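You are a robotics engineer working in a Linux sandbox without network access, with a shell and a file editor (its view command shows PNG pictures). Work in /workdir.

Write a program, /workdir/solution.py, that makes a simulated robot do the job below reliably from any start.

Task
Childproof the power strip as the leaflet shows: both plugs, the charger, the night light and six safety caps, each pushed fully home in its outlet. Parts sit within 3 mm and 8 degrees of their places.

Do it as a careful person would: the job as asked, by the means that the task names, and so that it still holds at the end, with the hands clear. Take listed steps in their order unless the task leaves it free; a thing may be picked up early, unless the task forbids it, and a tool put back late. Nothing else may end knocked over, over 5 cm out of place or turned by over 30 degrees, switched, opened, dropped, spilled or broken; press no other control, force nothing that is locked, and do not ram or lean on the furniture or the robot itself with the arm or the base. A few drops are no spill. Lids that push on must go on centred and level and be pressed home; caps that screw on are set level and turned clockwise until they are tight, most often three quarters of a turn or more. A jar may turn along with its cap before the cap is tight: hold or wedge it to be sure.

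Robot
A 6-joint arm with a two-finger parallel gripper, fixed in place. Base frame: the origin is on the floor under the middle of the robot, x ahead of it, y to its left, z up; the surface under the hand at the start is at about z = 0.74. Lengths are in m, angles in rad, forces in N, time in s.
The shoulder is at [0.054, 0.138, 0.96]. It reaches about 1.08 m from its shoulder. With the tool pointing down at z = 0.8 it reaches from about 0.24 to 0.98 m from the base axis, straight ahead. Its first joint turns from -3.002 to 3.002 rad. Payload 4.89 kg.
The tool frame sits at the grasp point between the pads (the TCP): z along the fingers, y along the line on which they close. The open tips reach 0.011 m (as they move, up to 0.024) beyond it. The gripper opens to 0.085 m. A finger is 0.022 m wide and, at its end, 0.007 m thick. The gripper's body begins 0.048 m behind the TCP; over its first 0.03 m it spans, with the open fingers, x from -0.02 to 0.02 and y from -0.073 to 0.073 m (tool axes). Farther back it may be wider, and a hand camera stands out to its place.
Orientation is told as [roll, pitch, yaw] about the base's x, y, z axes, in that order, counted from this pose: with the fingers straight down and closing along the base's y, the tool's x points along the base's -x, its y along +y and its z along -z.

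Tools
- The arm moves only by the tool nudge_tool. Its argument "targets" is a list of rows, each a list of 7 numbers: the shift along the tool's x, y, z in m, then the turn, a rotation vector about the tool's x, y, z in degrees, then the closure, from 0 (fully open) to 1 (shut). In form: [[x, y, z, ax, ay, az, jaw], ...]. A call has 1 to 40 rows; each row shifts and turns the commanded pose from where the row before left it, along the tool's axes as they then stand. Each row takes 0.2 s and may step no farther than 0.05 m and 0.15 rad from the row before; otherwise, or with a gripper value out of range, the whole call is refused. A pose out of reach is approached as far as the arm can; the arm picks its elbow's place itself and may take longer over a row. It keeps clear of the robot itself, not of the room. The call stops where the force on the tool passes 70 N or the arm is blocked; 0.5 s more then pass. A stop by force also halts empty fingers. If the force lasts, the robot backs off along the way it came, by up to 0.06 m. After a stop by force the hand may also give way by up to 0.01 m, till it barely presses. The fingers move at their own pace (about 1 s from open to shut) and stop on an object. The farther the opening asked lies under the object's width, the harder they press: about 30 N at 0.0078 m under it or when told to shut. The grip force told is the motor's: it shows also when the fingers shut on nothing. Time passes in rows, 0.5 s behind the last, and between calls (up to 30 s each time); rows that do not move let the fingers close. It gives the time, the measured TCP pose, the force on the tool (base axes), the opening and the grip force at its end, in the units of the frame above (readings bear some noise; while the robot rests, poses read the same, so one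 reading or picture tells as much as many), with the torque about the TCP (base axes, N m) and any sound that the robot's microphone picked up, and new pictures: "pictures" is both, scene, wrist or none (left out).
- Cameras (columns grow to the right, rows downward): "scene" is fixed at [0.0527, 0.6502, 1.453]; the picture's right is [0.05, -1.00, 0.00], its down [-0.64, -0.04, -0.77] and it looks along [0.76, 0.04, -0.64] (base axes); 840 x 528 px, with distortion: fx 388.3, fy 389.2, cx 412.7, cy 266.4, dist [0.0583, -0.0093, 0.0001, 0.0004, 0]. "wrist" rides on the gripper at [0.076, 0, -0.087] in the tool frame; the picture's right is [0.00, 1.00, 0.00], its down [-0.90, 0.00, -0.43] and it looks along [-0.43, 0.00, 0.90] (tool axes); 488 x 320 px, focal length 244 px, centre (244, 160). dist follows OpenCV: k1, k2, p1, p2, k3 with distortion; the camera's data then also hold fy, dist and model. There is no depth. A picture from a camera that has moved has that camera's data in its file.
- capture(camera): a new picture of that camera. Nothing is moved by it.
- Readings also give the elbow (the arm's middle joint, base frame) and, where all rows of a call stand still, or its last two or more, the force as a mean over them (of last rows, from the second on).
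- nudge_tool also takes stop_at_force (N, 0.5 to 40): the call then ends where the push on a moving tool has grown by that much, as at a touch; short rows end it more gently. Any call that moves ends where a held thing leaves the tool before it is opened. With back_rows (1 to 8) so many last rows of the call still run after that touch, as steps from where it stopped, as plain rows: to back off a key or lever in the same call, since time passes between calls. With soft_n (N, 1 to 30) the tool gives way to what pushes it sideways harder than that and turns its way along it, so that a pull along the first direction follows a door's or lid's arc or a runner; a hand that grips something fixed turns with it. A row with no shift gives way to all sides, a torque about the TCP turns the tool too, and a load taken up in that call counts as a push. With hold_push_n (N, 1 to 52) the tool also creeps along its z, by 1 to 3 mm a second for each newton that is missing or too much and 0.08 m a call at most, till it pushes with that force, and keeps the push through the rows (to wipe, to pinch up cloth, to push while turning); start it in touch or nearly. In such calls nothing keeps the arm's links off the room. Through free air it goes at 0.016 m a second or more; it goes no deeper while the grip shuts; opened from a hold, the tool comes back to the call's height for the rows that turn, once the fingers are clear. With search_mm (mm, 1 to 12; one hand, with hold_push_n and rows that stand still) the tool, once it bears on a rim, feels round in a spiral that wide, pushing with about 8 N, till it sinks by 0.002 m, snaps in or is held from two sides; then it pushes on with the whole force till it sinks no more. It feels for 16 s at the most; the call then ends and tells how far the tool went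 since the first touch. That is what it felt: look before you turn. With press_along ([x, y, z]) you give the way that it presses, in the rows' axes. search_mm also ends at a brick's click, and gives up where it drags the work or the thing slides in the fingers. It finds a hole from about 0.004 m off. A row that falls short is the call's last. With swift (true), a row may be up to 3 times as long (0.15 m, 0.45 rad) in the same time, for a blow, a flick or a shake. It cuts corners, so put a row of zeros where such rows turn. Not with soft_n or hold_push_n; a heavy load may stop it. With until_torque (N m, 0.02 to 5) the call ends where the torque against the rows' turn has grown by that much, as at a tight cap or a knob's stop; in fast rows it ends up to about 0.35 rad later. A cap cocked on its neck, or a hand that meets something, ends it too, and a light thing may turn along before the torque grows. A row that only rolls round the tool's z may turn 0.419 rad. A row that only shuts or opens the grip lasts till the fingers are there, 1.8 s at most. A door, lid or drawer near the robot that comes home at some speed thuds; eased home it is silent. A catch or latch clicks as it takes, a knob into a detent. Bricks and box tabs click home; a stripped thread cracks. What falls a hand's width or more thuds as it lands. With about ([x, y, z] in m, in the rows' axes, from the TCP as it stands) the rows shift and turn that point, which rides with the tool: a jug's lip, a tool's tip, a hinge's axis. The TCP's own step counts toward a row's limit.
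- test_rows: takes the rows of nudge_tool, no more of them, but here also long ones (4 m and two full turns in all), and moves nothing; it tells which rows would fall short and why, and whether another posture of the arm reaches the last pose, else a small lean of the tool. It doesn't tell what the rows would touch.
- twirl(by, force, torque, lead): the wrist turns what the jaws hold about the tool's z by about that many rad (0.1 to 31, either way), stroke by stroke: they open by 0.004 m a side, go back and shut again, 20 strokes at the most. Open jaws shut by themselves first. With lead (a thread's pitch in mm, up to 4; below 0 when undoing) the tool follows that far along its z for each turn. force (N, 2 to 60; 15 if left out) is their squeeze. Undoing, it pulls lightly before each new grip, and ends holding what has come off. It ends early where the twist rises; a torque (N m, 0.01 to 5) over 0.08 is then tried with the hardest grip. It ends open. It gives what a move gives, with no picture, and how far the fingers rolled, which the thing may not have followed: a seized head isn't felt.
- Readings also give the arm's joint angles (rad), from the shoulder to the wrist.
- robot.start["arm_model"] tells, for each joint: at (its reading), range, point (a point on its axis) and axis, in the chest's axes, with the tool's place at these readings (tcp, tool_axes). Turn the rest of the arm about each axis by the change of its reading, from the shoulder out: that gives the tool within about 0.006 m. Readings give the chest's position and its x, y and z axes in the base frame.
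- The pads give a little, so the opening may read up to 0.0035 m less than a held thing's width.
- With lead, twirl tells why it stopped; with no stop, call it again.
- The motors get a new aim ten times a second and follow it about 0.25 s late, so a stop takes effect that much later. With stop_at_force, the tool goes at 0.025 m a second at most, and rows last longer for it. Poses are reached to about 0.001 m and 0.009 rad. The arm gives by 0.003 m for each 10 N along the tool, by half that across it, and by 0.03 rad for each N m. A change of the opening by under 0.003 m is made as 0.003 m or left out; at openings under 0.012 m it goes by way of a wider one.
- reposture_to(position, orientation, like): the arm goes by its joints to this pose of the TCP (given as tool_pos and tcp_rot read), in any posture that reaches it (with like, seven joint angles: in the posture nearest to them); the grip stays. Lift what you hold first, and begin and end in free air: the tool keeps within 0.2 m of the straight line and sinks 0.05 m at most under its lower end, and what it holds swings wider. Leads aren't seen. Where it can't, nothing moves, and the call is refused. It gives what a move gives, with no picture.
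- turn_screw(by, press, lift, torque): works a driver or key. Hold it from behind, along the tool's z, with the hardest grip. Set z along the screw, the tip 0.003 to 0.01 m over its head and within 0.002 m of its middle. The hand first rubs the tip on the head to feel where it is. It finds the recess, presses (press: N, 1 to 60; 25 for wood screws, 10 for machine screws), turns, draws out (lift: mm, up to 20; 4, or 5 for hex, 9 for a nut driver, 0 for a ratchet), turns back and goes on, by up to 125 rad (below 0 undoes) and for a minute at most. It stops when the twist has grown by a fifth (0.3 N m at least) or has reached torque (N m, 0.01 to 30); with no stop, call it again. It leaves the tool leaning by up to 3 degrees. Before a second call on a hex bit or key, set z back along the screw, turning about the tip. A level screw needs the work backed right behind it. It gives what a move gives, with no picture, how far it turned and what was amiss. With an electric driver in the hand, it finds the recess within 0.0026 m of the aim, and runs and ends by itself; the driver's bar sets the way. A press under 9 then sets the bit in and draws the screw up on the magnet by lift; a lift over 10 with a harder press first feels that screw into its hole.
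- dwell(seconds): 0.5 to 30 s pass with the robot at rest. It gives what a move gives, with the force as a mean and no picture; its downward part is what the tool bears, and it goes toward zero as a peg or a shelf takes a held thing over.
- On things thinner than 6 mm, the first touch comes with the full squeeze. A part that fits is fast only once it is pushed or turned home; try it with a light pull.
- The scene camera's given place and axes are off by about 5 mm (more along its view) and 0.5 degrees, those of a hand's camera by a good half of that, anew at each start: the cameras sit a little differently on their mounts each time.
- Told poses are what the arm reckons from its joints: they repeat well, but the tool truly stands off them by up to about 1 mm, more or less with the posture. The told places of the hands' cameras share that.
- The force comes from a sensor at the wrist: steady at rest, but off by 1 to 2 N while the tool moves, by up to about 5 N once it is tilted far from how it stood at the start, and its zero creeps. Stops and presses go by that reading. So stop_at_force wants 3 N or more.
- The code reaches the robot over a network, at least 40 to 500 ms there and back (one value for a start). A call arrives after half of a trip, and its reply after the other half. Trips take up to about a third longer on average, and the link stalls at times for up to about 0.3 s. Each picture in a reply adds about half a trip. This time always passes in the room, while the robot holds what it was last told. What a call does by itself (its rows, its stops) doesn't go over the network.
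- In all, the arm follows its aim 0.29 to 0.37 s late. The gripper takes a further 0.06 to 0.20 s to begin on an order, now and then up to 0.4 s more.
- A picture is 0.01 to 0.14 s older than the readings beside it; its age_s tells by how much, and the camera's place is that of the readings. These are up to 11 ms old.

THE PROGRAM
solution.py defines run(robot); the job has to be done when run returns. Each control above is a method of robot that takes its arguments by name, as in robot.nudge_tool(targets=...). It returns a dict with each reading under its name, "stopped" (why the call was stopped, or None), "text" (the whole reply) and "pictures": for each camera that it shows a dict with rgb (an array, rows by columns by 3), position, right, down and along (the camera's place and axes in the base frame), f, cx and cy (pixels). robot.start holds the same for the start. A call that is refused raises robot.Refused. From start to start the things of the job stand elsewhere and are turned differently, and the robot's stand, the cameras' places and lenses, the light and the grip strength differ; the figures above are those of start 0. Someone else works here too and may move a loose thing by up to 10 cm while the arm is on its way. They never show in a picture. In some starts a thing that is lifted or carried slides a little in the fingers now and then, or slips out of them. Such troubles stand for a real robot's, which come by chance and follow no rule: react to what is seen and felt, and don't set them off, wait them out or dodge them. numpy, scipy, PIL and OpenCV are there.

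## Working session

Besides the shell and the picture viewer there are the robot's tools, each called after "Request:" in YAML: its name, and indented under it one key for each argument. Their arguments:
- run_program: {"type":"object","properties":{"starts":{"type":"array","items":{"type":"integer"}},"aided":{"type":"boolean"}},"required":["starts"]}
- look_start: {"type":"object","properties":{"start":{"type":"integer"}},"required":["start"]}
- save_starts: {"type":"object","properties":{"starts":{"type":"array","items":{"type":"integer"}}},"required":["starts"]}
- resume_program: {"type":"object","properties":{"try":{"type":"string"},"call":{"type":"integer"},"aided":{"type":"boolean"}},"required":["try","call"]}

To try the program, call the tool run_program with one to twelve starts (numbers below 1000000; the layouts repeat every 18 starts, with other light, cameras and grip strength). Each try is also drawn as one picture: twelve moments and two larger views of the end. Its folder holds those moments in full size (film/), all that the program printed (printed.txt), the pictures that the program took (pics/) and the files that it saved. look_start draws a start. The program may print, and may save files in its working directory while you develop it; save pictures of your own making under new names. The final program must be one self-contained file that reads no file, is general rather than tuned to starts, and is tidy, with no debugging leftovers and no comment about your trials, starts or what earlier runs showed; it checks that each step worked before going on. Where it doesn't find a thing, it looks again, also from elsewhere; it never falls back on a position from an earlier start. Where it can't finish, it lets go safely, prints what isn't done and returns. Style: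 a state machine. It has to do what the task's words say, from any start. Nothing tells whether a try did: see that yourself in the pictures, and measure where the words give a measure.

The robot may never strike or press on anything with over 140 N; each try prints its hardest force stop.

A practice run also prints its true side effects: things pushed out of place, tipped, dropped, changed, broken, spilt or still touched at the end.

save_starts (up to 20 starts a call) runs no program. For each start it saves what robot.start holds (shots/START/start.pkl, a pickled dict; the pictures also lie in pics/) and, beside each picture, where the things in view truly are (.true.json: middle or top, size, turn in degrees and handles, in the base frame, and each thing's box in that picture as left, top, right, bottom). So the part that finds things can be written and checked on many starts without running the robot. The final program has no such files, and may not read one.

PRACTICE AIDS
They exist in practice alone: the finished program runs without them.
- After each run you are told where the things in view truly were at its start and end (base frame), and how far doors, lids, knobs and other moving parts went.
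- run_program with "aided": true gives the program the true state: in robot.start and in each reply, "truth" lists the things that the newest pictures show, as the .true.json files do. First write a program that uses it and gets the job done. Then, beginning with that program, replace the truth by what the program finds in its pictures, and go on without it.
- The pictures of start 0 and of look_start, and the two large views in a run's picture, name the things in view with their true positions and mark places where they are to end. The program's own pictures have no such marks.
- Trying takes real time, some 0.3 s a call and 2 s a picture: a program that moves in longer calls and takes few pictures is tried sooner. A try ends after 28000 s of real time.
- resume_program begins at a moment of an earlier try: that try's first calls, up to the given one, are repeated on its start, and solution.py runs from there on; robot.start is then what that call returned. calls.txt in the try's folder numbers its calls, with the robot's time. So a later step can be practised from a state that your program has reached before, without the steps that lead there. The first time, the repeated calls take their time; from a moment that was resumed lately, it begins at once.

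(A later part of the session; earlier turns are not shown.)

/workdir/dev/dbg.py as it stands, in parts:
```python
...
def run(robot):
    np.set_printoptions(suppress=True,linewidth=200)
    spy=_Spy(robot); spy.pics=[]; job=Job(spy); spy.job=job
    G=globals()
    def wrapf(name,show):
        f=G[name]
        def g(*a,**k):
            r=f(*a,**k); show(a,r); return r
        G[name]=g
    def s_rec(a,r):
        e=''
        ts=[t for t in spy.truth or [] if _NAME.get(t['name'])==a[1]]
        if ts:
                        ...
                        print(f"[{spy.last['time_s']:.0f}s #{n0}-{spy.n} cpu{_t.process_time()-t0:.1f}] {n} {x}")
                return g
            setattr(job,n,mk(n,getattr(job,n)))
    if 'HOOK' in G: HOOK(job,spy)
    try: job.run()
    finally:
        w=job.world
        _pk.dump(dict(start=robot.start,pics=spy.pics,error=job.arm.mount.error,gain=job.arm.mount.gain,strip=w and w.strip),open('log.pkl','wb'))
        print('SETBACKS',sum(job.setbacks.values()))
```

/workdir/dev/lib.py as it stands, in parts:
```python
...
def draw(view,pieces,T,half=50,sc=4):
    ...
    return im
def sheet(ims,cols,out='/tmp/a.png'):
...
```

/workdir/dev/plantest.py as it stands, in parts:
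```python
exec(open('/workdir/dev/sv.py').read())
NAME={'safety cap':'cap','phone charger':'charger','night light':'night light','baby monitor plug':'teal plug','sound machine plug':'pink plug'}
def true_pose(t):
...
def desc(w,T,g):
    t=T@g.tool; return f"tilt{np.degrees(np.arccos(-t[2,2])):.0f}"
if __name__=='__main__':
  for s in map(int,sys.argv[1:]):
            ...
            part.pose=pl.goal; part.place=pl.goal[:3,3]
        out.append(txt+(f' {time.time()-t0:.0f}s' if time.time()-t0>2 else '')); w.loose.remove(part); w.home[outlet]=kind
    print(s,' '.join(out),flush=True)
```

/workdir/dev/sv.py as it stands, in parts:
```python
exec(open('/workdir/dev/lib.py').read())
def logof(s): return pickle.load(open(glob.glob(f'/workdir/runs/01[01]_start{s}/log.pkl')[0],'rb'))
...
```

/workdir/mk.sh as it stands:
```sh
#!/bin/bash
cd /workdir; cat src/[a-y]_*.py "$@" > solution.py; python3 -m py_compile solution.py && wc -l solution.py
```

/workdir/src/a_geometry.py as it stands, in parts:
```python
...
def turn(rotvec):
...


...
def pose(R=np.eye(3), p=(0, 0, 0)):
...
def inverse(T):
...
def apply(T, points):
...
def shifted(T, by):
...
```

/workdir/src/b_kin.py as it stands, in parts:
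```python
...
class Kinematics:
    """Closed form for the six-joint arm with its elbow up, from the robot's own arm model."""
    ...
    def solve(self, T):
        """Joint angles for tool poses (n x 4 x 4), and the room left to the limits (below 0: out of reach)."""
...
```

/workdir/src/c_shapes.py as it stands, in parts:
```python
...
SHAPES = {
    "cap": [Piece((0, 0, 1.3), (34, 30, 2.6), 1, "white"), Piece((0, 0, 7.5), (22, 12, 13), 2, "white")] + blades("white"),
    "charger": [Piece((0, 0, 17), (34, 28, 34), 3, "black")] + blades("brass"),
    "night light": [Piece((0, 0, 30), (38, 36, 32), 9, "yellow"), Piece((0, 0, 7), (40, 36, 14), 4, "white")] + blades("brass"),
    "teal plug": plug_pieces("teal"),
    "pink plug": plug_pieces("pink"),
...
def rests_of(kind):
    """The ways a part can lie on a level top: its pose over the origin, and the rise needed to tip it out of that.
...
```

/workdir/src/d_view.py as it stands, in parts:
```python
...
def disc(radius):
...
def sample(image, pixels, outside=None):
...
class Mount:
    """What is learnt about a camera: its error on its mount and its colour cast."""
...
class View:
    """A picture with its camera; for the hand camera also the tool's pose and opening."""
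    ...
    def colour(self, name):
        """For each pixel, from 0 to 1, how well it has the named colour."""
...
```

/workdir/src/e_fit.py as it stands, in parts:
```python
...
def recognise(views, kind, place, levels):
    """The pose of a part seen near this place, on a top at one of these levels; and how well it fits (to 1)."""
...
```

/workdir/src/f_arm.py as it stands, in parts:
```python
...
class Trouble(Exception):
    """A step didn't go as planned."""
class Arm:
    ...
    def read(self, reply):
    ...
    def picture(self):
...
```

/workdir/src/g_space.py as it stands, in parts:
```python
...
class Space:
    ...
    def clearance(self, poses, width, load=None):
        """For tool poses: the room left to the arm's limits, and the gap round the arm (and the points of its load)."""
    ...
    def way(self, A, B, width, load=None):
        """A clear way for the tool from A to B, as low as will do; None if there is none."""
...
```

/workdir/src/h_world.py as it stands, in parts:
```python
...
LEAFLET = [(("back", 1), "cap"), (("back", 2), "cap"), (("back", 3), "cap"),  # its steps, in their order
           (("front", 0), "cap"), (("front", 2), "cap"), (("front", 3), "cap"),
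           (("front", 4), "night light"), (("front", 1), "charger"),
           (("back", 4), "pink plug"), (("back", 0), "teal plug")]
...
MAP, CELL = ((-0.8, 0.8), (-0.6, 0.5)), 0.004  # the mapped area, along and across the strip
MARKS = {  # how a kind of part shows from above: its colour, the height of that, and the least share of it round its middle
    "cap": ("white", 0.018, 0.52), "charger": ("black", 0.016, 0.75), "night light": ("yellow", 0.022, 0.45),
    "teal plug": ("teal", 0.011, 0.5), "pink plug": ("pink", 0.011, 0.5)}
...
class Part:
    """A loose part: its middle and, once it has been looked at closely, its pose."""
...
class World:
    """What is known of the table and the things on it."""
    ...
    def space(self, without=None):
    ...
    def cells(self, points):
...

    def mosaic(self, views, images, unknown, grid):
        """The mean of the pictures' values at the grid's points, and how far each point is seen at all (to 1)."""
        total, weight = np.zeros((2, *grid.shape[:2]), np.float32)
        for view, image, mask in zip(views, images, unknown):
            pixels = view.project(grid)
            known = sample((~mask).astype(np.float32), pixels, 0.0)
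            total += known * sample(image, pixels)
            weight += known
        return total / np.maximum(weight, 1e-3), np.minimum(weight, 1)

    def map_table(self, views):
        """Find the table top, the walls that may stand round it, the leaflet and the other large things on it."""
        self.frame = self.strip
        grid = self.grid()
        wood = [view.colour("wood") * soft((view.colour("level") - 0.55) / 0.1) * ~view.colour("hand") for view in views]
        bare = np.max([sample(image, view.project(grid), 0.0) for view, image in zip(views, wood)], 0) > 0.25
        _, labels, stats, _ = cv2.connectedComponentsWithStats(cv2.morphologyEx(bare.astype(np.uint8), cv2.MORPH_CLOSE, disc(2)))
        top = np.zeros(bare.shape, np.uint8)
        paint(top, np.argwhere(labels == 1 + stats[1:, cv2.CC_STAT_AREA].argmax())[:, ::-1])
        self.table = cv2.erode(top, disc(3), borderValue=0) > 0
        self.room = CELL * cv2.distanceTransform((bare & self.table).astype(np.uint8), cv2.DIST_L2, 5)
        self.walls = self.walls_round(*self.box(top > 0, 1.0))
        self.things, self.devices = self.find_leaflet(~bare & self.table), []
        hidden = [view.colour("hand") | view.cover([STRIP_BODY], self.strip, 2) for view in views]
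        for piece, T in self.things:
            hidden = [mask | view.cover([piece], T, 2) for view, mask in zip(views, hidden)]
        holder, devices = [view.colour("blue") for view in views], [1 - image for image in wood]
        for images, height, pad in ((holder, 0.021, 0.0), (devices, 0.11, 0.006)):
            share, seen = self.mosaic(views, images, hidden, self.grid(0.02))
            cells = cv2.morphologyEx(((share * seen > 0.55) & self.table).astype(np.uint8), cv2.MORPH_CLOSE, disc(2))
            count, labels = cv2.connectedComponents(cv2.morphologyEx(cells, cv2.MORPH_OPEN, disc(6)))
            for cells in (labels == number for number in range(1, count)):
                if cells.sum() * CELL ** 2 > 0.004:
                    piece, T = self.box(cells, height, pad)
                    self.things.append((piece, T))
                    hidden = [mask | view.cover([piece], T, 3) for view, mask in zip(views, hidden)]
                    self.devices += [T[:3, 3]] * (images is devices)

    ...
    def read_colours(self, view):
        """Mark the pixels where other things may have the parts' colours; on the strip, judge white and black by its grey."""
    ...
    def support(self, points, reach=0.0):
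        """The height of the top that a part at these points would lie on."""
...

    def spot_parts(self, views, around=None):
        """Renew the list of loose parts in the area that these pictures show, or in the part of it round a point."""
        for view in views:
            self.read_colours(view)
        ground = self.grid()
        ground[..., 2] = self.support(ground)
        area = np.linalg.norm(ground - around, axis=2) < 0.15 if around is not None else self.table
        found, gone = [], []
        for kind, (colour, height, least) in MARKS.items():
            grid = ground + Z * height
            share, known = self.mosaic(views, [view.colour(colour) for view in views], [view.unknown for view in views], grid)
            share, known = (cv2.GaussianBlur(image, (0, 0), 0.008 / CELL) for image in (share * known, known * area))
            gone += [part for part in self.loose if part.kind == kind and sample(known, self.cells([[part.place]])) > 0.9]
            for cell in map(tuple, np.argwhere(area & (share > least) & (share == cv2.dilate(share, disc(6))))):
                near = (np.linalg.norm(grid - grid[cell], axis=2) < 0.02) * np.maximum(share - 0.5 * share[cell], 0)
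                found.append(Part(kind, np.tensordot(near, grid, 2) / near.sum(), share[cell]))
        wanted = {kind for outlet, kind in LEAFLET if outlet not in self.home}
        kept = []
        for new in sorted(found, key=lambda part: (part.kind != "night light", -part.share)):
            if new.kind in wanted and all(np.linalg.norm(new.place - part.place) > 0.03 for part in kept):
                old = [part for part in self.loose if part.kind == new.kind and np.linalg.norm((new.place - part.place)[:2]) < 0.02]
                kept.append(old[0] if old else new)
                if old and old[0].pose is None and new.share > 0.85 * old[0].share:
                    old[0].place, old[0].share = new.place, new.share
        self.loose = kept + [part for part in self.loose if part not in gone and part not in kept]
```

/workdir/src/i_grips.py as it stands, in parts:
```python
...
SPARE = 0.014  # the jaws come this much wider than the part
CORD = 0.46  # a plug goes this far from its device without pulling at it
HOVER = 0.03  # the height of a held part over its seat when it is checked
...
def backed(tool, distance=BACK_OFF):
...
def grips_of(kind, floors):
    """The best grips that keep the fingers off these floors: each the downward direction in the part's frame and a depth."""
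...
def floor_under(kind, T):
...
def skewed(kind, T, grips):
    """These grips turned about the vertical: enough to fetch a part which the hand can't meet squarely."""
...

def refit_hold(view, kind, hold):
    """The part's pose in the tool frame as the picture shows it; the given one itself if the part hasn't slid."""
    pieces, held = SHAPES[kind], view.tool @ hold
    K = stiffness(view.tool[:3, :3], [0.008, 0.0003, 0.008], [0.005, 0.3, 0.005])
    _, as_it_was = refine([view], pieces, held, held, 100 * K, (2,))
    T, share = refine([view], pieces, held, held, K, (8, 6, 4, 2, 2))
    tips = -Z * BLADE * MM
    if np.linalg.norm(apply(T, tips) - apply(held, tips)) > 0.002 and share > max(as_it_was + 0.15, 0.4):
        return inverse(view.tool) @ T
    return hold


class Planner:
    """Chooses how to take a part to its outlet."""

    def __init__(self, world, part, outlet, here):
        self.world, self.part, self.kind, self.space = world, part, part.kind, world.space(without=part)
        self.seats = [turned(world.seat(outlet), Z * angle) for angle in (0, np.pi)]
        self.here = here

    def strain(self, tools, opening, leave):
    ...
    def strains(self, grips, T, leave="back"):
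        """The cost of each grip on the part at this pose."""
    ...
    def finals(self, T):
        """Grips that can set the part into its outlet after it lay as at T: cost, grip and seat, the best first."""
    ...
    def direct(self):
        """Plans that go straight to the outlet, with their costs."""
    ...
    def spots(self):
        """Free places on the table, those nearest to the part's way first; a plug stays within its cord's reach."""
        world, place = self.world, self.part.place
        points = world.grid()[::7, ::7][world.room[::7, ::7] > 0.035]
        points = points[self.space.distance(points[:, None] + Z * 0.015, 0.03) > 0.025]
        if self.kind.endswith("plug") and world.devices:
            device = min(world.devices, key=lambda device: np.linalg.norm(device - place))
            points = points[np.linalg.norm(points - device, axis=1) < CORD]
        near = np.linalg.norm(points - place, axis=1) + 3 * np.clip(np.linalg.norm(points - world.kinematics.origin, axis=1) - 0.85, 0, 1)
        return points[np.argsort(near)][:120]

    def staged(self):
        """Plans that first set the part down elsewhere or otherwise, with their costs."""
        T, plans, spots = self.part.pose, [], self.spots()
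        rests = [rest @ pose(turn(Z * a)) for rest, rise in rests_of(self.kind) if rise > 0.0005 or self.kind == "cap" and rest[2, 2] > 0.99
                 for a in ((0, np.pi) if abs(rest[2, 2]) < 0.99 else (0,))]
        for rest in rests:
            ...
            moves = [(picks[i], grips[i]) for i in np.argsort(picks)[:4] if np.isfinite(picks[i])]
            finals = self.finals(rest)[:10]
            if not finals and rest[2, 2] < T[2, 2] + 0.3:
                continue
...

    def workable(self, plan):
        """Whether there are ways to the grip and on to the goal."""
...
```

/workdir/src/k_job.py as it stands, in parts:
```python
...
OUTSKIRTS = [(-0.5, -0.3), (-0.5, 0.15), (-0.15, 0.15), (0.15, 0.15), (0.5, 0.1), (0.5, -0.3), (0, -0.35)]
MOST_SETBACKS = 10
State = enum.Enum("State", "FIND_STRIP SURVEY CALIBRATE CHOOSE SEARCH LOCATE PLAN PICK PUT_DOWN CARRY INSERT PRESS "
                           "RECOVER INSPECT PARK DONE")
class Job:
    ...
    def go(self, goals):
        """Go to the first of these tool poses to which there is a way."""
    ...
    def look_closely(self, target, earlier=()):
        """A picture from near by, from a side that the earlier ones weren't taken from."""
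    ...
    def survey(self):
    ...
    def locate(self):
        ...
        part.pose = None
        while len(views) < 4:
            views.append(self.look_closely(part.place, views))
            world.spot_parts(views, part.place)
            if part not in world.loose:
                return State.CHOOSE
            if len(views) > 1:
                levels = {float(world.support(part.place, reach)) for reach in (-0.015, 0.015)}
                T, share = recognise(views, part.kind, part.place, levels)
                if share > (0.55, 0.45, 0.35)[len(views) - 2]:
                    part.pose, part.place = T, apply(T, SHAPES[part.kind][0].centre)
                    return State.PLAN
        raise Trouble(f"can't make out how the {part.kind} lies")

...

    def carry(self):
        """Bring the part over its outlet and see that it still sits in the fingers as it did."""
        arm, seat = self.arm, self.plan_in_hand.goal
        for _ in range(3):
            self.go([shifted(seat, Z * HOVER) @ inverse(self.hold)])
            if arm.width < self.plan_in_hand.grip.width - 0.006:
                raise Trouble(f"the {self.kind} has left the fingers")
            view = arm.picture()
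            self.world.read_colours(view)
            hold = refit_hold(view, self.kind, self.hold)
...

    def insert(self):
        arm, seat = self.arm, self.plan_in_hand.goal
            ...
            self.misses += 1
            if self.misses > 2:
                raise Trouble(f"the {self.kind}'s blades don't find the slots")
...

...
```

```bash
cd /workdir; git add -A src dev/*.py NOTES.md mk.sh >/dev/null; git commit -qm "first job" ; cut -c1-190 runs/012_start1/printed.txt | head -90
```

```text
[0s #0-0 cpu2.9] find_strip 
   calib [0.6297 0.4473 0.7733] -44.97 0.08 [ 0.1  1.4 -0.1] 0.772
[20s #0-14 cpu3.1] survey 
     #27 FNone  f[0.9, 0.0, 0.7] w0.0  stopped in row 7: the force on the tool changed by as much as was asked; the commanded pos
     #28 F5  f[-0.1, -1.0, 4.4] w0.0  
   calib [0.6301 0.4447 0.7717] -44.95 0.34 [-1.5  0.3  0.5] 0.7717
[52s #14-29 cpu2.1] calibrate 
[52s #29-29 cpu0.0] choose ('back', 1) ('cap', array([0.72 , 0.551, 0.759]), 0.93) loose 11
   #34 recognise cap n2 share 0.91 at [0.722 0.549 0.756] tilt 0.1 err [-0.4  0.6  0.5] yaw 0.0 truetilt 0
[62s #29-34 cpu1.1] locate 
[62s #34-34 cpu0.9] plan 
plan: no grip is found on the cap
[62s #34-34 cpu0.0] recover 
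[62s #34-34 cpu0.0] choose ('back', 1) ('cap', array([0.55 , 0.368, 0.759]), 0.94) loose 13
   #38 recognise cap n2 share 0.93 at [0.551 0.365 0.757] tilt 0.1 err [-0.4  0.9  1.4] yaw 0.7 truetilt 0
[72s #34-38 cpu1.2] locate 
[72s #38-38 cpu0.8] plan 
plan: no grip is found on the cap
[72s #38-38 cpu0.0] recover 
[72s #38-38 cpu0.0] choose ('back', 1) ('cap', array([0.468, 0.687, 0.759]), 0.96) loose 15
   #42 recognise cap n2 share 0.98 at [0.47  0.685 0.757] tilt 0.1 err [-0.5  1.   1.3] yaw 0.3 truetilt 0
[80s #38-42 cpu1.1] locate 
[80s #42-42 cpu0.8] plan 
plan: no grip is found on the cap
[80s #42-42 cpu0.0] recover 
[80s #42-42 cpu0.0] choose ('back', 1) ('cap', array([0.548, 0.455, 0.79 ]), 0.72) loose 15
   #46 recognise cap n2 share 0.25 at [0.556 0.454 0.754] tilt 60.0 err [ 5.3 90.3 -1.4] yaw -75.4 truetilt 0
   #48 recognise cap n3 share 0.25 at [0.552 0.457 0.766] tilt 124.8 err [ 1.4 93.7 11.6] yaw 88.3 truetilt 0
[99s #42-50 cpu2.9] locate 
[99s #50-50 cpu0.0] choose ('back', 1) ('cap', array([0.671, 0.421, 0.79 ]), 0.73) loose 13
   #54 recognise cap n2 share 0.17 at [0.672 0.421 0.784] tilt 130.0 err [120.5  57.5  29.9] yaw -79.1 truetilt 0
   #56 recognise cap n3 share 0.25 at [0.681 0.425 0.773] tilt 43.3 err [ -40.5 -123.8   17. ] yaw -27.9 truetilt 0
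[118s #50-58 cpu2.8] locate 
[118s #58-58 cpu0.0] choose ('back', 1) ('cap', array([0.441, 0.325, 0.758]), 0.94) loose 15
   #62 recognise cap n2 share 0.93 at [0.442 0.326 0.757] tilt 0.1 err [-0.6  1.1  1.1] yaw -0.1 truetilt 0
[125s #58-62 cpu1.1] locate 
[125s #62-62 cpu1.1] plan final False sq True w22 m0.33 tilt 0>55 to [0.414 0.368 0.752]
     #65 refine pick share 0.95 tips moved 1.1 turn 0.3
[140s #62-68 cpu0.1] pick w22.0 F30.1
     #70 FNone tips [ -30.2 -239.6  -28.7] f[1.4, 0.7, 1.0] w22.0  stopped in row 5: the force on the tool changed by as much as was asked; the commanded pos
     #71 F1.5 tips [ -30.2 -239.6  -28.7] f[1.5, 0.5, 0.8] w22.0  
[150s #68-73 cpu0.0] put_down 
   #79 recognise cap n2 share 0.90 at [0.415 0.366 0.753] tilt 51.6 err [-0.9  0.2  1.4] yaw 0.5 truetilt 52
[158s #73-79 cpu1.1] locate 
[158s #79-79 cpu1.0] plan final False sq True w22 m0.30 tilt 42>65 to [0.41  0.373 0.752]
     #82 refine pick share 0.86 tips moved 1.6 turn 2.0
[173s #79-86 cpu0.1] pick w22.0 F29.8
     #88 FNone tips [ -62.8 -235.6  -28.2] f[1.4, -0.9, 2.1] w22.0  stopped in row 5: the force on the tool changed by as much as was asked; the commanded pos
     #89 F1.5 tips [ -62.8 -235.6  -28.2] f[1.2, -0.8, 2.1] w22.0  
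[186s #86-91 cpu0.0] put_down 
   #97 recognise cap n2 share 0.85 at [0.407 0.375 0.753] tilt 54.8 err [-1.4  2.   1. ] yaw -0.3 truetilt 52
[194s #91-97 cpu1.0] locate 
[194s #97-97 cpu0.9] plan final False sq True w22 m0.30 tilt 45>65 to [0.414 0.368 0.752]
     #100 refine pick share 0.39 tips moved 0.9 turn 1.2
[208s #97-102 cpu0.1] pick w22.0 F29.4
     #104 FNone tips [ -30.3 -239.3  -29.6] f[1.6, 0.9, 0.8] w22.0  stopped in row 5: the force on the tool changed by as much as was asked; the commanded pos
     #105 F1.5 tips [ -30.4 -239.3  -29.8] f[1.3, 0.5, 3.2] w22.0  
[221s #102-107 cpu0.0] put_down 
   #113 recognise cap n2 share 0.90 at [0.415 0.366 0.753] tilt 51.9 err [-0.9  0.8  1.3] yaw 1.0 truetilt 52
[229s #107-113 cpu0.9] locate 
[229s #113-113 cpu0.9] plan final False sq True w22 m0.30 tilt 42>65 to [0.41  0.373 0.752]
     #116 refine pick share 0.89 tips moved 1.3 turn 2.8
[243s #113-119 cpu0.1] pick w22.0 F29.4
     #121 FNone tips [ -62.7 -235.3  -28.3] f[1.9, -0.3, 2.3] w22.0  stopped in row 5: the force on the tool changed by as much as was asked; the commanded pos
     #122 F1.5 tips [ -62.7 -235.3  -28.3] f[1.8, -0.2, 2.3] w22.0  
[257s #119-124 cpu0.0] put_down 
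   #130 recognise cap n2 share 0.85 at [0.407 0.376 0.753] tilt 54.8 err [-1.8  1.4  1. ] yaw -0.4 truetilt 52
[265s #124-130 cpu1.0] locate 
[265s #130-130 cpu1.0] plan final False sq True w22 m0.30 tilt 45>65 to [0.414 0.368 0.752]
     #133 refine pick share 0.48 tips moved 1.0 turn 0.7
[278s #130-135 cpu0.1] pick w22.0 F28.7
[290s #135-139 cpu0.0] put_down 
   #145 recognise cap n2 share 0.88 at [0.414 0.367 0.753] tilt 51.8 err [-0.8  0.6  1.6] yaw 0.8 truetilt 52
[298s #139-145 cpu1.0] locate 
[298s #145-145 cpu1.0] plan final False sq True w22 m0.30 tilt 42>65 to [0.41  0.373 0.752]
     #148 refine pick share 0.88 tips moved 1.5 turn 2.7
[312s #145-150 cpu0.1] pick w22.0 F30.2
     #152 FNone tips [ -63.3 -235.2  -27.1] f[2.4, -0.8, 2.5] w22.0  stopped in row 5: the force on the tool changed by as much as was asked; the commanded pos
     #153 F1.5 tips [ -63.3 -235.2  -27.2] f[2.3, -0.7, 2.1] w22.0  
[325s #150-155 cpu0.0] put_down 
   #161 recognise cap n2 share 0.84 at [0.405 0.378 0.752] tilt 54.8 err [-1.6  1.6  0.8] yaw 0.0 truetilt 52
[333s #155-161 cpu1.0] locate 
[333s #161-161 cpu0.9] plan final False sq True w22 m0.30 tilt 45>65 to [0.414 0.368 0.752]
     #164 refine pick share 0.38 tips moved 0.5 turn 0.3
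[346s #161-166 cpu0.1] pick w22.0 F27.9
[359s #166-170 cpu0.0] put_down 
   #176 recognise cap n2 share 0.88 at [0.414 0.366 0.753] tilt 52.0 err [-0.1  0.4  1.3] yaw 1.1 truetilt 52
[366s #170-176 cpu1.0] locate 
[366s #176-176 cpu0.9] plan final False sq True w22 m0.30 tilt 42>65 to [0.41  0.373 0.752]
     #179 refine pick share 0.87 tips moved 1.3 turn 3.0bash: git: command not found
bash: git: command not found
```

```bash
cd /workdir; cat > dev/rp.py <<'E'
exec(open('/workdir/dev/lib.py').read())
def replay(run):
    log=pickle.load(open(glob.glob(f'/workdir/runs/{run}*/log.pkl')[0],'rb')); m=Mount(log['error'],log['gain'])
    V={n:View(p,m,t,w) for n,st,p,t,w,h in log['pics']}
    for n,st,p,t,w,h in log['pics']: V[n].state=st; V[n].hold=h
    w=World(Kinematics(log['start']),log['strip']); sv=[v for v in V.values() if v.state=='survey'][-7:]; w.map_table(sv); w.spot_parts(sv)
    return log,V,w
def tint(v,c):
    im=v.raw.copy()//2; im[...,1]+=(v.colour(c)*127).astype(np.uint8); im[...,2]+=(v.unknown*100).astype(np.uint8); return im
E
cat > /tmp/x.py <<'E'
exec(open('/workdir/dev/rp.py').read())
log,V,w=replay('012'); print(list(V)[:20]); print([(p.kind,p.place.round(3),round(p.share,2)) for p in w.loose])
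ims=[]
for n in [k for k in V if k>29][:3]: w.read_colours(V[n]); ims+=[V[n].raw,tint(V[n],'white')]
sheet(ims[::2]+ims[1::2],3)
E
python3 /tmp/x.py
```

```text
[2, 4, 6, 8, 10, 12, 14, 16, 18, 20, 22, 32, 34, 36, 38, 40, 42, 44, 46, 48]
[('night light', array([0.846, 0.287, 0.762]), np.float32(0.91)), ('cap', array([0.468, 0.685, 0.758]), np.float32(0.96)), ('cap', array([0.485, 0.776, 0.758]), np.float32(0.96)), ('cap', array([0.246, 0.495, 0.758]), np.float32(0.95)), ('cap', array([0.55 , 0.365, 0.758]), np.float32(0.94)), ('cap', array([0.442, 0.326, 0.758]), np.float32(0.94)), ('charger', array([0.819, 0.196, 0.756]), np.float32(0.94)), ('cap', array([0.72 , 0.548, 0.758]), np.float32(0.93)), ('teal plug', array([0.515, 0.647, 0.751]), np.float32(0.87)), ('pink plug', array([0.951, 0.236, 0.751]), np.float32(0.87)), ('cap', array([0.871, 0.306, 0.758]), np.float32(0.7))]
```

View /tmp/a.png

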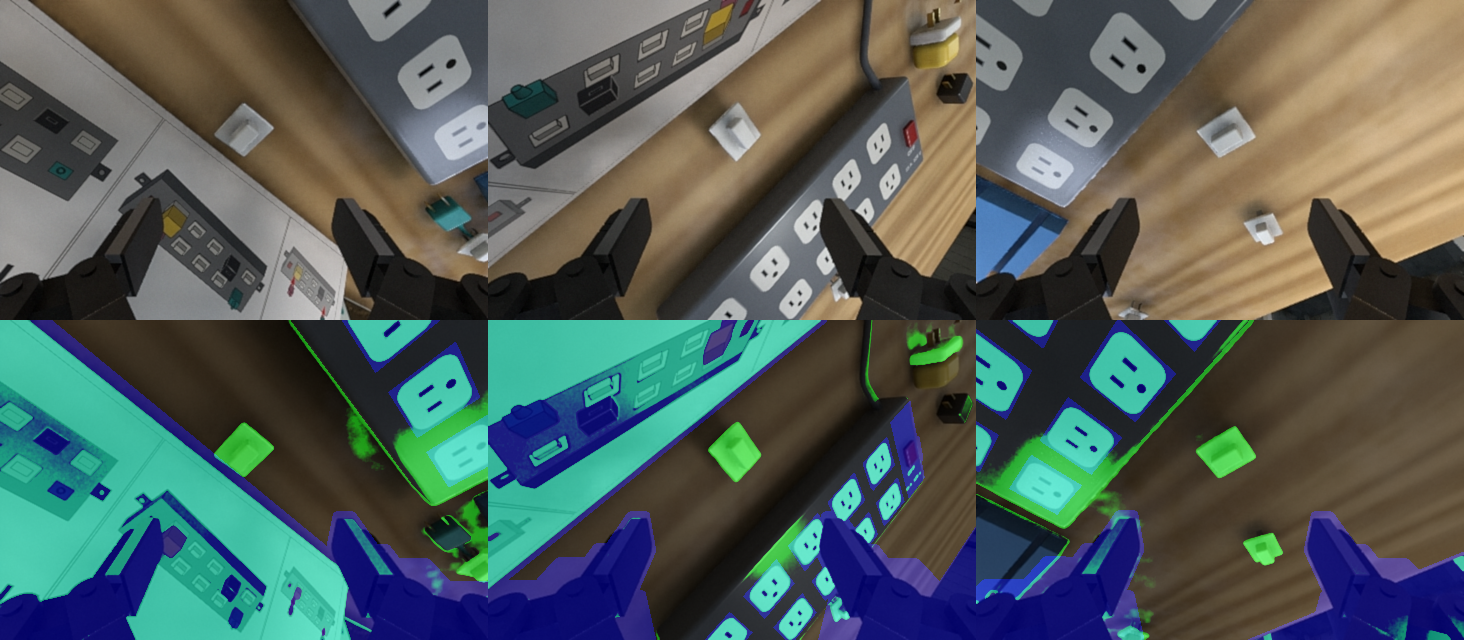

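```bash
cd /workdir; grep -n -B12 -A1 '\] press' runs/012_start1/printed.txt | cut -c1-150 | sed 's/the force on the tool changed.*//' | cut -d- -f2- | head -80
```

```text
[605s #287-294 cpu0.1] pick w12.0 F29.8
     #296 refine carry share 0.38 tips moved 0.0 turn 0.0
     #296 refine carry share 0.40 tips moved 1.2 turn 1.6
[609s #294-296 cpu0.1] carry 
     #298 F9 tips [ -1.2   0.1 -13. ] f[1.3, -0.7, 2.0] w12.0  stopped in row 3: it sank and bears again, or is held from two sides; the commanded
     #299 F22 tips [ -1.   -0.  -14.3] f[-3.9, -3.4, 21.3] w12.0 snap 
     #300 F2 tips [ -0.9  -0.  -14.3] f[0.7, -0.6, 2.7] w12.0  
[622s #296-302 cpu0.0] insert 
     #307 FNone fing [0.2 0.5 0.4] f[0.8, -0.6, 0.9] w0.0  stopped in row 7: 
     #308 F5 fing [0.2 0.7 0.4] f[0.4, -1.0, 4.6] w0.0  
     #309 F38 fing [0.  1.  0.1] f[-8.4, -6.0, 38.0] w0.0  
     #310 F5 fing [0.6 1.1 0.4] f[0.6, 1.1, 3.8] w0.0  
311 cpu0.2] press 
[636s #311-311 cpu0.0] choose ('back', 3) ('cap', array([0.87 , 0.309, 0.759]), 0.7) loose 15
-
[733s #355-361 cpu0.1] pick w22.0 F29.6
     #363 refine carry share 0.10 tips moved 0.0 turn 0.0
     #363 refine carry share 0.98 tips moved 1.2 turn 0.5
[740s #361-363 cpu0.2] carry 
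     #367 F9 tips [  0.2  -0.7 -12.2] f[1.7, -0.6, 0.4] w22.0  stopped in row 3: it sank and bears again, or is held from two sides; the commanded
     #368 F22 tips [  0.4   0.3 -14.7] f[-1.1, -2.1, 21.6] w22.0 snap 
     #369 F2 tips [  0.4   0.2 -14.8] f[5.0, 2.4, 1.1] w22.0  
[756s #363-371 cpu0.0] insert 
     #376 FNone fing [-0.6 -0.3  0.2] f[1.4, 0.3, 0.6] w0.0  stopped in row 7: 
     #377 F5 fing [-0.6 -0.5  0.2] f[0.5, 0.0, 4.0] w0.0  
     #378 F38 fing [-0.3 -0.6 -0.1] f[-7.7, -4.2, 36.9] w0.0  
     #379 F5 fing [-0.5  0.2  0.2] f[0.6, 0.2, 4.0] w0.0  
380 cpu0.2] press 
[770s #380-380 cpu0.0] choose ('front', 0) ('cap', array([0.47 , 0.685, 0.759]), 0.93) loose 12
-
[842s #411-417 cpu0.1] pick w22.0 F29.8
     #419 refine carry share 0.00 tips moved 0.0 turn 0.0
     #419 refine carry share 0.00 tips moved 0.0 turn 0.0
[848s #417-419 cpu0.1] carry 
     #422 F9 tips [  0.2  -0.  -13.4] f[0.3, 0.7, 2.1] w22.0  stopped in row 3: it sank and bears again, or is held from two sides; the commanded 
     #423 F22 tips [ -0.1   0.2 -14.9] f[-5.8, -2.7, 22.2] w22.0 snap 
     #424 F2 tips [  0.    0.1 -15. ] f[-1.6, 1.1, 1.4] w22.0  
[865s #419-426 cpu0.0] insert 
     #429 FNone fing [0.2 0.2 0.4] f[0.6, -0.5, -0.4] w0.0  stopped in row 7: 
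     #430 F5 fing [0.3 0.2 0.4] f[0.0, -1.0, 3.6] w0.0  
     #431 F38 fing [ 0.3  0.4 -0. ] f[-7.1, -5.7, 38.5] w0.0  
     #432 F5 fing [0.4 0.5 0.3] f[-0.5, -1.2, 5.9] w0.0  
433 cpu0.3] press 
[877s #433-433 cpu0.0] choose ('front', 2) ('cap', array([0.685, 0.332, 0.79 ]), 0.58) loose 11
-
[1761s #871-878 cpu0.1] pick w38.0 F30.1
     #881 refine carry share 0.19 tips moved 0.0 turn 0.0
     #881 refine carry share 0.24 tips moved 9.0 turn 0.6
[1772s #878-881 cpu0.3] carry 
     #884 F9 tips [  0.3  -0.6 -10.6] f[0.9, -1.0, -1.7] w38.0  stopped in row 3: it sank and bears again, or is held from two sides; the commande
     #885 F22 tips [  0.3   0.  -16.1] f[0.3, 0.8, 19.6] w38.0 snap 
     #886 F2 tips [  0.3   0.2 -16.2] f[-1.7, -0.3, 1.6] w38.0  
[1786s #881-888 cpu0.0] insert 
     #893 FNone fing [-0.4  0.2  0. ] f[0.9, -0.4, 1.1] w0.0  stopped in row 7: 
     #894 F5 fing [-0.5  0.3  0. ] f[0.0, -0.7, 4.9] w0.0  
     #895 F38 fing [-0.5  0.3 -0.2] f[-8.7, -4.5, 39.5] w0.0  
     #896 F5 fing [-0.5  0.2 -0.1] f[-0.3, -1.0, 5.0] w0.0  
897 cpu0.2] press 
[1802s #897-897 cpu0.0] choose ('front', 1) ('charger', array([0.77 , 0.314, 0.756]), 0.75) loose 15
-
[1830s #906-912 cpu0.1] pick w34.0 F28.8
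     #915 refine carry share 0.39 tips moved 0.0 turn 0.0
     #915 refine carry share 0.53 tips moved 1.8 turn 0.4
[1840s #912-915 cpu0.2] carry 
     #917 F9 tips [  0.6   0.1 -11.4] f[1.3, -1.2, -1.1] w34.0  stopped in row 3: it sank and bears again, or is held from two sides; the commande
     #918 F22 tips [  0.6   0.6 -16.6] f[-0.4, -1.8, 21.9] w34.0 snap 
     #919 F2 tips [  0.6   0.5 -16.6] f[1.5, -1.3, 1.3] w34.0  
[1852s #915-921 cpu0.0] insert 
     #927 FNone fing [ 0.9 -0.3  0.3] f[0.6, -0.3, 0.6] w0.0  stopped in row 7: 
     #928 F5 fing [ 0.4 -0.3  0.3] f[-0.2, -0.3, 5.0] w0.0  
     #929 F38 fing [ 0.6 -0.2 -0.1] f[-5.1, -6.5, 38.7] w0.0  
     #930 F5 fing [ 0.6 -0.3  0. ] f[-0.1, -0.8, 5.1] w0.0  
931 cpu0.3] press 
[1869s #931-931 cpu0.0] choose ('back', 4) ('pink plug', array([0.95 , 0.236, 0.751]), 0.93) loose 14
```

```bash
cd /workdir; cat > /tmp/x.py <<'E'
exec(open('/workdir/dev/rp.py').read())
log,V,w=replay('012')
ims=[];i2=[]
for n,k in ((296,'cap'),(363,'cap'),(419,'cap'),(881,'night light'),(915,'charger')):
    v=V[n]; w.read_colours(v); ims.append(draw(v,SHAPES[k],v.tool@v.hold,75,2)); raw=v.raw; v.raw=tint(v,SHAPES[k][0].colour); i2.append(draw(v,SHAPES[k],v.tool@v.hold,75,2))
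sheet(ims+i2,5)
E
python3 /tmp/x.py
```

```text
(no output)
```

View /tmp/a.png

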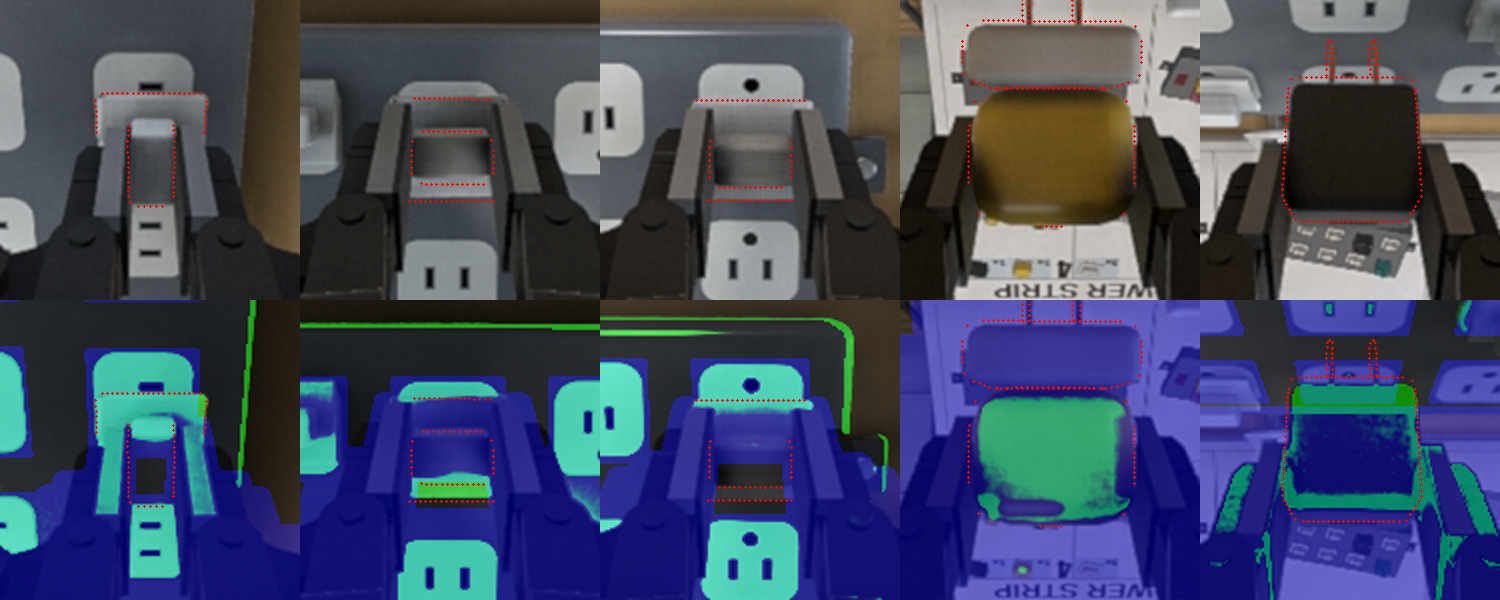

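```bash
cd /workdir; python3 - <<'E'
s=open('src/h_world.py').read()
a=s.index('    def spot_parts')
s=s[:a]+'''    def spot_parts(self, views, around=None):
        """Renew the list of loose parts in the area that these pictures show, or in the part of it round a point.

        Near by, a glare can look like a cap, so there a part has to show in two pictures.
        """
        for view in views:
            self.read_colours(view)
        ground = self.grid()
        ground[..., 2] = self.support(ground)
        area = self.table if around is None else np.linalg.norm(ground - around, axis=2) < 0.15
        found, kept = [], []
        for kind, (colour, height, least) in MARKS.items():
            grid = ground + Z * height
            images, unknown = [view.colour(colour) for view in views], [view.unknown for view in views]
            share, known = self.mosaic(views, images, unknown, grid, 1 if around is None else 2)
            share, known = (cv2.GaussianBlur(image, (0, 0), 0.008 / CELL) for image in (share, known * area))
            unseen = [part for part in self.loose if part.kind == kind and sample(known, self.cells([[part.place]])) < 0.9]
            for cell in map(tuple, np.argwhere(area & (share > least) & (share == cv2.dilate(share, disc(6))))):
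                near = (np.linalg.norm(grid - grid[cell], axis=2) < 0.02) * np.maximum(share - 0.5 * share[cell], 0)
                new = Part(kind, np.tensordot(near, grid, 2) / near.sum(), share[cell])
                old = next((part for part in self.loose if part.kind == kind and np.linalg.norm((new.place - part.place)[:2]) < 0.022), new)
                if old.pose is None and old not in unseen:
                    old.place, old.share = new.place, new.share
                found.append(old)
            found += unseen
        vacancies = [kind for outlet, kind in LEAFLET if outlet not in self.home]
        for part in sorted(found, key=lambda part: (part.kind != "night light", 0.05 * part.setbacks - part.share)):
            if part.kind in vacancies and all(np.linalg.norm(part.place - other.place) > (0.037 if other.kind == "night light" else 0.02)
                                              for other in kept):
                vacancies.remove(part.kind)
                kept.append(part)
        self.loose = kept
'''
s=s.replace('''    def mosaic(self, views, images, unknown, grid):
        """The mean of the pictures' values at the grid's points, and how far each point is seen at all (to 1)."""''','''    def mosaic(self, views, images, unknown, grid, least=1):
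        """The mean of the pictures' values at the grid's points, and how far each is seen by the least number of them."""''')
s=s.replace("return total / np.maximum(weight, 1e-3), np.minimum(weight, 1)","return total / np.maximum(weight, least), np.minimum(weight / least, 1)")
s=s.replace('''            share, seen = self.mosaic(views, images, hidden, self.grid(0.02))''','''            share, _ = self.mosaic(views, images, hidden, self.grid(0.02))''').replace("(share * seen > 0.55)","(share > 0.55)")
open('src/h_world.py','w').write(s)
s=open('src/k_job.py').read()
s=s.replace('''        while len(views) < 4:
            views.append(self.look_closely(part.place, views))
            world.spot_parts(views, part.place)
            if part not in world.loose:
                return State.CHOOSE
            if len(views) > 1:
                levels = {float(world.support(part.place, reach)) for reach in (-0.015, 0.015)}
                T, share = recognise(views, part.kind, part.place, levels)
                if share > (0.55, 0.45, 0.35)[len(views) - 2]:
                    part.pose, part.place = T, apply(T, SHAPES[part.kind][0].centre)
                    return State.PLAN
''','''        views.append(self.look_closely(part.place))
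        for least in (0.6, 0.5, 0.4):
            views.append(self.look_closely(part.place, views))
            world.spot_parts(views, part.place)
            if part not in world.loose:
                return State.CHOOSE
            levels = {float(world.support(part.place, reach)) for reach in (-0.015, 0.015)}
            T, share = recognise(views, part.kind, part.place, levels)
            if share > least:
                part.pose, part.place = T, apply(T, SHAPES[part.kind][0].centre)
                return State.PLAN
''')
a=s.index('    def carry'); b=s.index('    def insert')
s=s[:a]+'''    def carry(self):
        arm, seat = self.arm, self.plan_in_hand.goal
        self.go([shifted(seat, Z * HOVER) @ inverse(self.hold)])
        if arm.width < self.plan_in_hand.grip.width - 0.006:
            raise Trouble(f"the {self.kind} has left the fingers")
        arm.picture()
        return State.INSERT

'''+s[b:]
s=s.replace("if self.misses > 2:","if self.misses > 0:")
open('src/k_job.py','w').write(s)
E
cat > /tmp/x.py <<'E'
exec(open('/workdir/dev/plantest.py').read().replace("__name__=='__main__'","0"))
s=0
log,views,strip=survey(s); strip=strip.copy(); strip[2,3]=.772
w=World(Kinematics(log['start']),strip); w.map_table(views); w.spot_parts(views)
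w.home=dict(LEAFLET[:9]); w.loose=[p for p in w.loose if 'teal' in p.kind]
part=w.loose[0]
part.pose=true_pose([x for x in log['start']['truth'] if x['name']=='baby monitor plug'][0])
P=Planner(w,part,('back',0),views[0].tool)
print(len(P.finals(part.pose)),len(P.direct()),len(P.spots()),w.devices)
for c,pl in sorted(P.staged(),key=lambda o:o[0]):
    g=pl.grip; st=part.pose@g.tool
    print(round(c,2),g.square,g.opening,desc(w,part.pose,g),pl.goal[:3,3],bool(w.space().way(P.here,backed(st),g.opening)),P.workable(pl), P.space.kinematics.solve([st,pl.goal@g.tool])[0][:,3:].round(1).tolist())
E
python3 /tmp/x.py
```

```text
24 0 80 [array([1.1833, 0.4663, 0.74  ]), array([0.7518, 0.9427, 0.74  ])]
```

```bash
cd /workdir; cat >> /tmp/x.py <<'E'
T=part.pose
gs=grips_of('teal plug',[floor_under('teal plug',T)]); gs+=skewed('teal plug',T,gs)
c=P.strains(gs,T); print(np.isfinite(c).sum(),len(gs))
for i in np.argsort(c-[g.merit for g in gs])[:8]:
    g=gs[i]; print(round(c[i],2),round(g.merit,2),g.square,desc(w,T,g),P.space.clearance(T@g.tool,g.opening))
for r,rise in rests_of('teal plug'): print(r[2,:3],r[2,:3]@T[2,:3],len(P.finals(r)),len(P.finals(r@pose(turn(Z*np.pi)))))
sp=P.spots(); print(np.linalg.norm(sp-P.space.kinematics.origin,axis=1).round(2)[:80:5])
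E
python3 /tmp/x.py
```

```text
24 0 80 [array([1.1833, 0.4663, 0.74  ]), array([0.7518, 0.9427, 0.74  ])]
77 406
0.19 -0.16 False tilt25 (array([0.0825]), array([0.0226]))
0.19 -0.16 False tilt25 (array([0.0825]), array([0.0226]))
0.18 -0.22 False tilt30 (array([0.1114]), array([0.0224]))
0.18 -0.22 False tilt30 (array([0.1114]), array([0.0224]))
0.31 -0.1 False tilt20 (array([0.0414]), array([0.0208]))
0.31 -0.1 False tilt20 (array([0.0414]), array([0.0208]))
0.42 -0.02 False tilt15 (array([0.0059]), array([0.0197]))
0.42 -0.02 False tilt15 (array([0.0059]), array([0.0197]))
[0. 0. 1.] 6.123233995736766e-17 288 288
[0. 1. 0.] 1.0 24 24
[ 1.  0. -0.] -1.1248198369963932e-32 68 68
[0.92 0.94 0.91 0.93 0.97 0.97 0.99 1.01 1.02 1.04 1.07 1.09 1.1  1.13 1.14 1.21]
```

```bash
cd /workdir; python3 - <<'E'
s=open('src/i_grips.py').read()
s=s.replace('''            finals = self.finals(rest)[:10]
''','''            finals = {}
            for option in self.finals(rest) if moves else ():
                finals.setdefault(tuple(np.round(option[1].tool[:3, :3], 2).ravel()), option)
            finals = list(finals.values())[:16]
''').replace("CORD = 0.46","CORD = 0.48")
s=s.replace("np.linalg.norm(points - world.kinematics.origin, axis=1) - 0.85","np.linalg.norm((points - world.kinematics.origin)[:, :2], axis=1) - 0.85")
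a=s.index('def refit_hold'); b=s.index('class Planner')
open('dev/refit_old.py','w').write(s[a:b])
s=s[:a]+s[b:]
open('src/i_grips.py','w').write(s)
E
sed -i "s/out.append(txt+/if kind!='cap' or 'mv' in txt or 'NONE' in txt: out.append(txt+/; s/else ''\))\; w.loose.remove(part); w.home\[outlet\]=kind/XX/" dev/plantest.py
python3 - <<'E'
s=open('/workdir/dev/plantest.py').read()
s=s.replace("; w.loose.remove(part); w.home[outlet]=kind","\n        w.loose.remove(part); w.home[outlet]=kind")
open('/workdir/dev/plantest.py','w').write(s)
E
grep -n "XX" dev/plantest.py; (python3 dev/plantest.py 0 1 2 3 4 5 6 7 8 > /tmp/p1 2>&1 & python3 dev/plantest.py 9 10 11 12 13 14 15 16 17 > /tmp/p2 2>&1; wait); cat /tmp/p1 /tmp/p2
```

```text
0 ca [w12 m0.4 15>15] ca [w12 m0.7 0>0] ca [w12 m0.7 0>0] ca [w12 m0.7 0>0] ca [w12 m0.7 0>0] ca [w12 m0.7 0>0] ni [w38 m1.1 55>35] ch [w34 m1.0 55>35] pi [w26 m0.7 40>40 mv0.21] [w26 m0.2 60>30] te [SKEW w26 m-0.2 25>25 mv0.06] [w26 m0.1 50>40]
1 ca [w12 m0.7 0>0] ca [w12 m0.7 0>0] ca [w12 m0.7 0>0] ca [w12 m0.6 5>5] ca [w12 m0.7 0>0] ca [w12 m0.7 0>0] ni [w38 m1.0 35>55] ch [w34 m1.0 55>35] pi [w26 m1.0 5>5 mv0.05] [w26 m0.3 65>25] te [w26 m1.0 5>5 mv0.17] [w26 m0.6 60>30]
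2 ca [w12 m0.7 0>0] ca [w12 m0.7 0>0] ca [w12 m0.7 0>0] ca odd ca [w22 m0.3 25>25] ca [w12 m0.7 0>0] ni [w38 m1.0 45>45] ch [w34 m1.0 45>45] pi [SKEW w26 m-0.2 35>35 mv0.12] [w26 m0.2 60>30] te [w26 m0.1 50>40]
3 ca [w22 m0.3 15>15] ca [w22 m0.3 20>20] ca [w12 m0.6 5>5] ca [w12 m0.7 0>0] ca [w12 m0.7 0>0] ca [w12 m0.7 0>0] ni [w38 m1.0 45>45] ch [w34 m1.0 55>35] pi [SKEW w26 m-1.1 45>45 mv0.18] [w26 m0.2 60>30] te [w26 m0.1 50>40]
4 ca [w12 m0.5 10>10] ca [w12 m0.4 20>20] ca [w12 m0.6 5>5] ca [w12 m0.7 0>0] ca [w12 m0.7 0>0] ca [w12 m0.7 0>0] ni [w38 m1.1 55>35] ch [w34 m1.0 55>35] pi [SKEW w26 m-0.7 40>40 mv0.14] [w26 m0.2 60>30] te [SKEW w26 m-0.2 30>30 mv0.23] [w26 m0.6 60>30]
5 ca [w12 m0.7 0>0] ca [w12 m0.7 0>0] ca [w12 m0.7 0>0] ca [w12 m0.7 0>0] ca [w12 m0.5 10>10] ca odd ni [w38 m1.1 55>35] ch [w34 m1.0 55>35] pi [w26 m1.0 0>0 mv0.04] [w26 m0.3 65>25] te [w26 m1.0 0>0 mv0.10] [w26 m0.1 50>40]
6 ca [w12 m0.6 5>5] ca [w12 m0.6 5>5] ca [w12 m0.7 0>0] ca [w12 m0.7 0>0] ca [w12 m0.7 0>0] ca [w12 m0.7 0>0] ni [w38 m1.1 55>35] ch [w34 m1.0 55>35] pi [w26 m1.0 10>10 mv0.08] [w26 m0.2 60>30] te [w26 m1.0 5>5 mv0.07] [w26 m0.1 50>40]
7 ca [w12 m0.7 0>0] ca [w12 m0.7 0>0] ca [w12 m0.7 0>0] ca [w12 m0.7 0>0] ca [w12 m0.7 0>0] ca odd ni [w38 m1.1 55>35] ch [w34 m1.0 55>35] pi [w26 m0.9 20>20 mv0.14] [w26 m0.2 60>30] te [w26 m1.0 0>0 mv0.05] [w26 m0.6 60>30]
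8 ca [w12 m0.7 0>0] ca [w12 m0.7 0>0] ca odd ca [w12 m0.7 0>0] ca [w12 m0.7 0>0] ca [w12 m0.7 0>0] ni [w38 m1.0 45>45] ch [w34 m1.0 55>35] pi [w26 m0.8 30>30 mv0.13] [w26 m0.2 60>30] te [w26 m1.0 0>0 mv0.17] [w26 m0.2 55>35]
9 ca [w22 m0.3 15>15] ca [w12 m0.7 0>0] ca [w12 m0.7 0>0] ca [w12 m0.7 0>0] ca [w12 m0.7 0>0] ca [w12 m0.7 0>0] ni [w38 m1.0 40>50] ch [w34 m1.0 55>35] pi [w26 m0.7 35>35 mv0.19] [w26 m0.2 60>30] te [w26 m0.8 25>25 mv0.07] [w26 m0.6 60>30]
10 ca [w12 m0.7 0>0] ca [w12 m0.7 0>0] ca [w12 m0.7 0>0] ca [w12 m0.7 0>0] ca [w12 m0.7 0>0] ca [w12 m0.7 0>0] ni [w38 m1.0 45>45] ch [w34 m1.0 55>35] pi [w26 m1.0 15>15 mv0.09] [w26 m0.2 60>30] te [w26 m0.6 60>30]
11 ca [w12 m0.7 0>0] ca [w12 m0.7 0>0] ca [w12 m0.7 0>0] ca [w12 m0.7 0>0] ca [w12 m0.7 0>0] ca [w12 m0.7 0>0] ni [w38 m1.0 45>45] ch [w34 m1.0 55>35] pi [w26 m1.0 0>0 mv0.05] [w26 m0.2 60>30] te [w26 m1.0 0>0 mv0.06] [w26 m0.6 60>30]
12 ca [w12 m0.7 0>0] ca [w12 m0.7 0>0] ca [w12 m0.7 0>0] ca [w12 m0.7 0>0] ca [w12 m0.7 0>0] ca [w12 m0.7 0>0] ni [w38 m1.0 45>45] ch [w34 m1.0 55>35] pi [w26 m1.0 5>5 mv0.07] [w26 m0.2 60>30] te [w26 m0.1 50>40]
13 ca [w12 m0.5 10>10] ca [w12 m0.7 0>0] ca [w12 m0.7 0>0] ca [w12 m0.7 0>0] ca [w12 m0.7 0>0] ca [w12 m0.7 0>0] ni [w38 m1.1 55>35] ch [w34 m1.0 55>35] pi [SKEW w26 m-0.2 30>30 mv0.12] [w26 m0.2 60>30] te [w26 m0.6 50>40]
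14 ca [w12 m0.7 0>0] ca [w12 m0.7 0>0] ca [w12 m0.7 0>0] ca [w12 m0.7 0>0] ca [w12 m0.7 0>0] ca [w12 m0.7 0>0] ni [w38 m1.1 55>35] ch [w34 m1.0 55>35] pi NONE te [w26 m0.2 55>35]
15 ca [w12 m0.7 0>0] ca [w12 m0.7 0>0] ca [w12 m0.7 0>0] ca [w12 m0.7 0>0] ca [w12 m0.7 0>0] ca [w12 m0.7 0>0] ni [w38 m1.1 30>60] ch [w34 m1.0 55>35] pi [w26 m1.0 15>15 mv0.10] [w26 m0.3 65>25] te [w26 m1.0 0>0 mv0.17] [w26 m0.6 60>30]
16 ca [w12 m0.7 0>0] ca [w12 m0.7 0>0] ca [w12 m0.7 0>0] ca [w12 m0.7 0>0] ca [w12 m0.7 0>0] ca odd ni [w38 m1.1 30>60] ch [w34 m1.0 55>35] pi [w26 m0.8 25>25 mv0.09] [w26 m0.2 60>30] te [w26 m0.1 50>40]
17 ca [w12 m0.7 0>0] ca [w12 m0.7 0>0] ca [w12 m0.7 0>0] ca [w12 m0.7 0>0] ca [w12 m0.7 0>0] ca [w12 m0.7 0>0] ni [w38 m1.1 55>35] ch [w34 m1.0 55>35] pi [w26 m1.0 0>0 mv0.04] [w26 m0.3 65>25] te [w26 m0.6 60>30]sed: -e expression #1, char 146: Unmatched ) or \)
```

```bash
cd /workdir; sed -i "s/out.append(txt+(f/(kind!='cap' or 'mv' in txt or 'NONE' in txt) and out.append(txt+(f/" dev/plantest.py; sed -i 's/^MOST_SETBACKS = 10/MOST_SETBACKS = 3/' src/k_job.py
python3 - <<'E'
s=open('/workdir/dev/dbg.py').read()
s=s.replace("""        print('SETBACKS',sum(job.setbacks.values()))""","""        G['print']=_p0
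        open('detail.txt','w').write('\\n'.join(_L)+'\\n')
        print('SETBACKS',sum(job.setbacks.values()),'stagings',sum('] put_down' in l for l in _L),'snaps',sum(' snap ' in l for l in _L))""")
s=s.replace("""    G=globals()
""","""    G=globals(); _L=[]; import builtins; _p0=builtins.print
    def _pr(*a):
        t=' '.join(map(str,a)); _L.append(t.replace('the force on the tool changed by as much as was asked','force').replace('the commanded pos',''))
        if t[0] not in ' [': _p0(f'#{spy.n}',t[:160])
    G['print']=_pr
""")
open('/workdir/dev/dbg.py','w').write(s)
E
./mk.sh dev/dbg.py
```

```text
1678 solution.py
```

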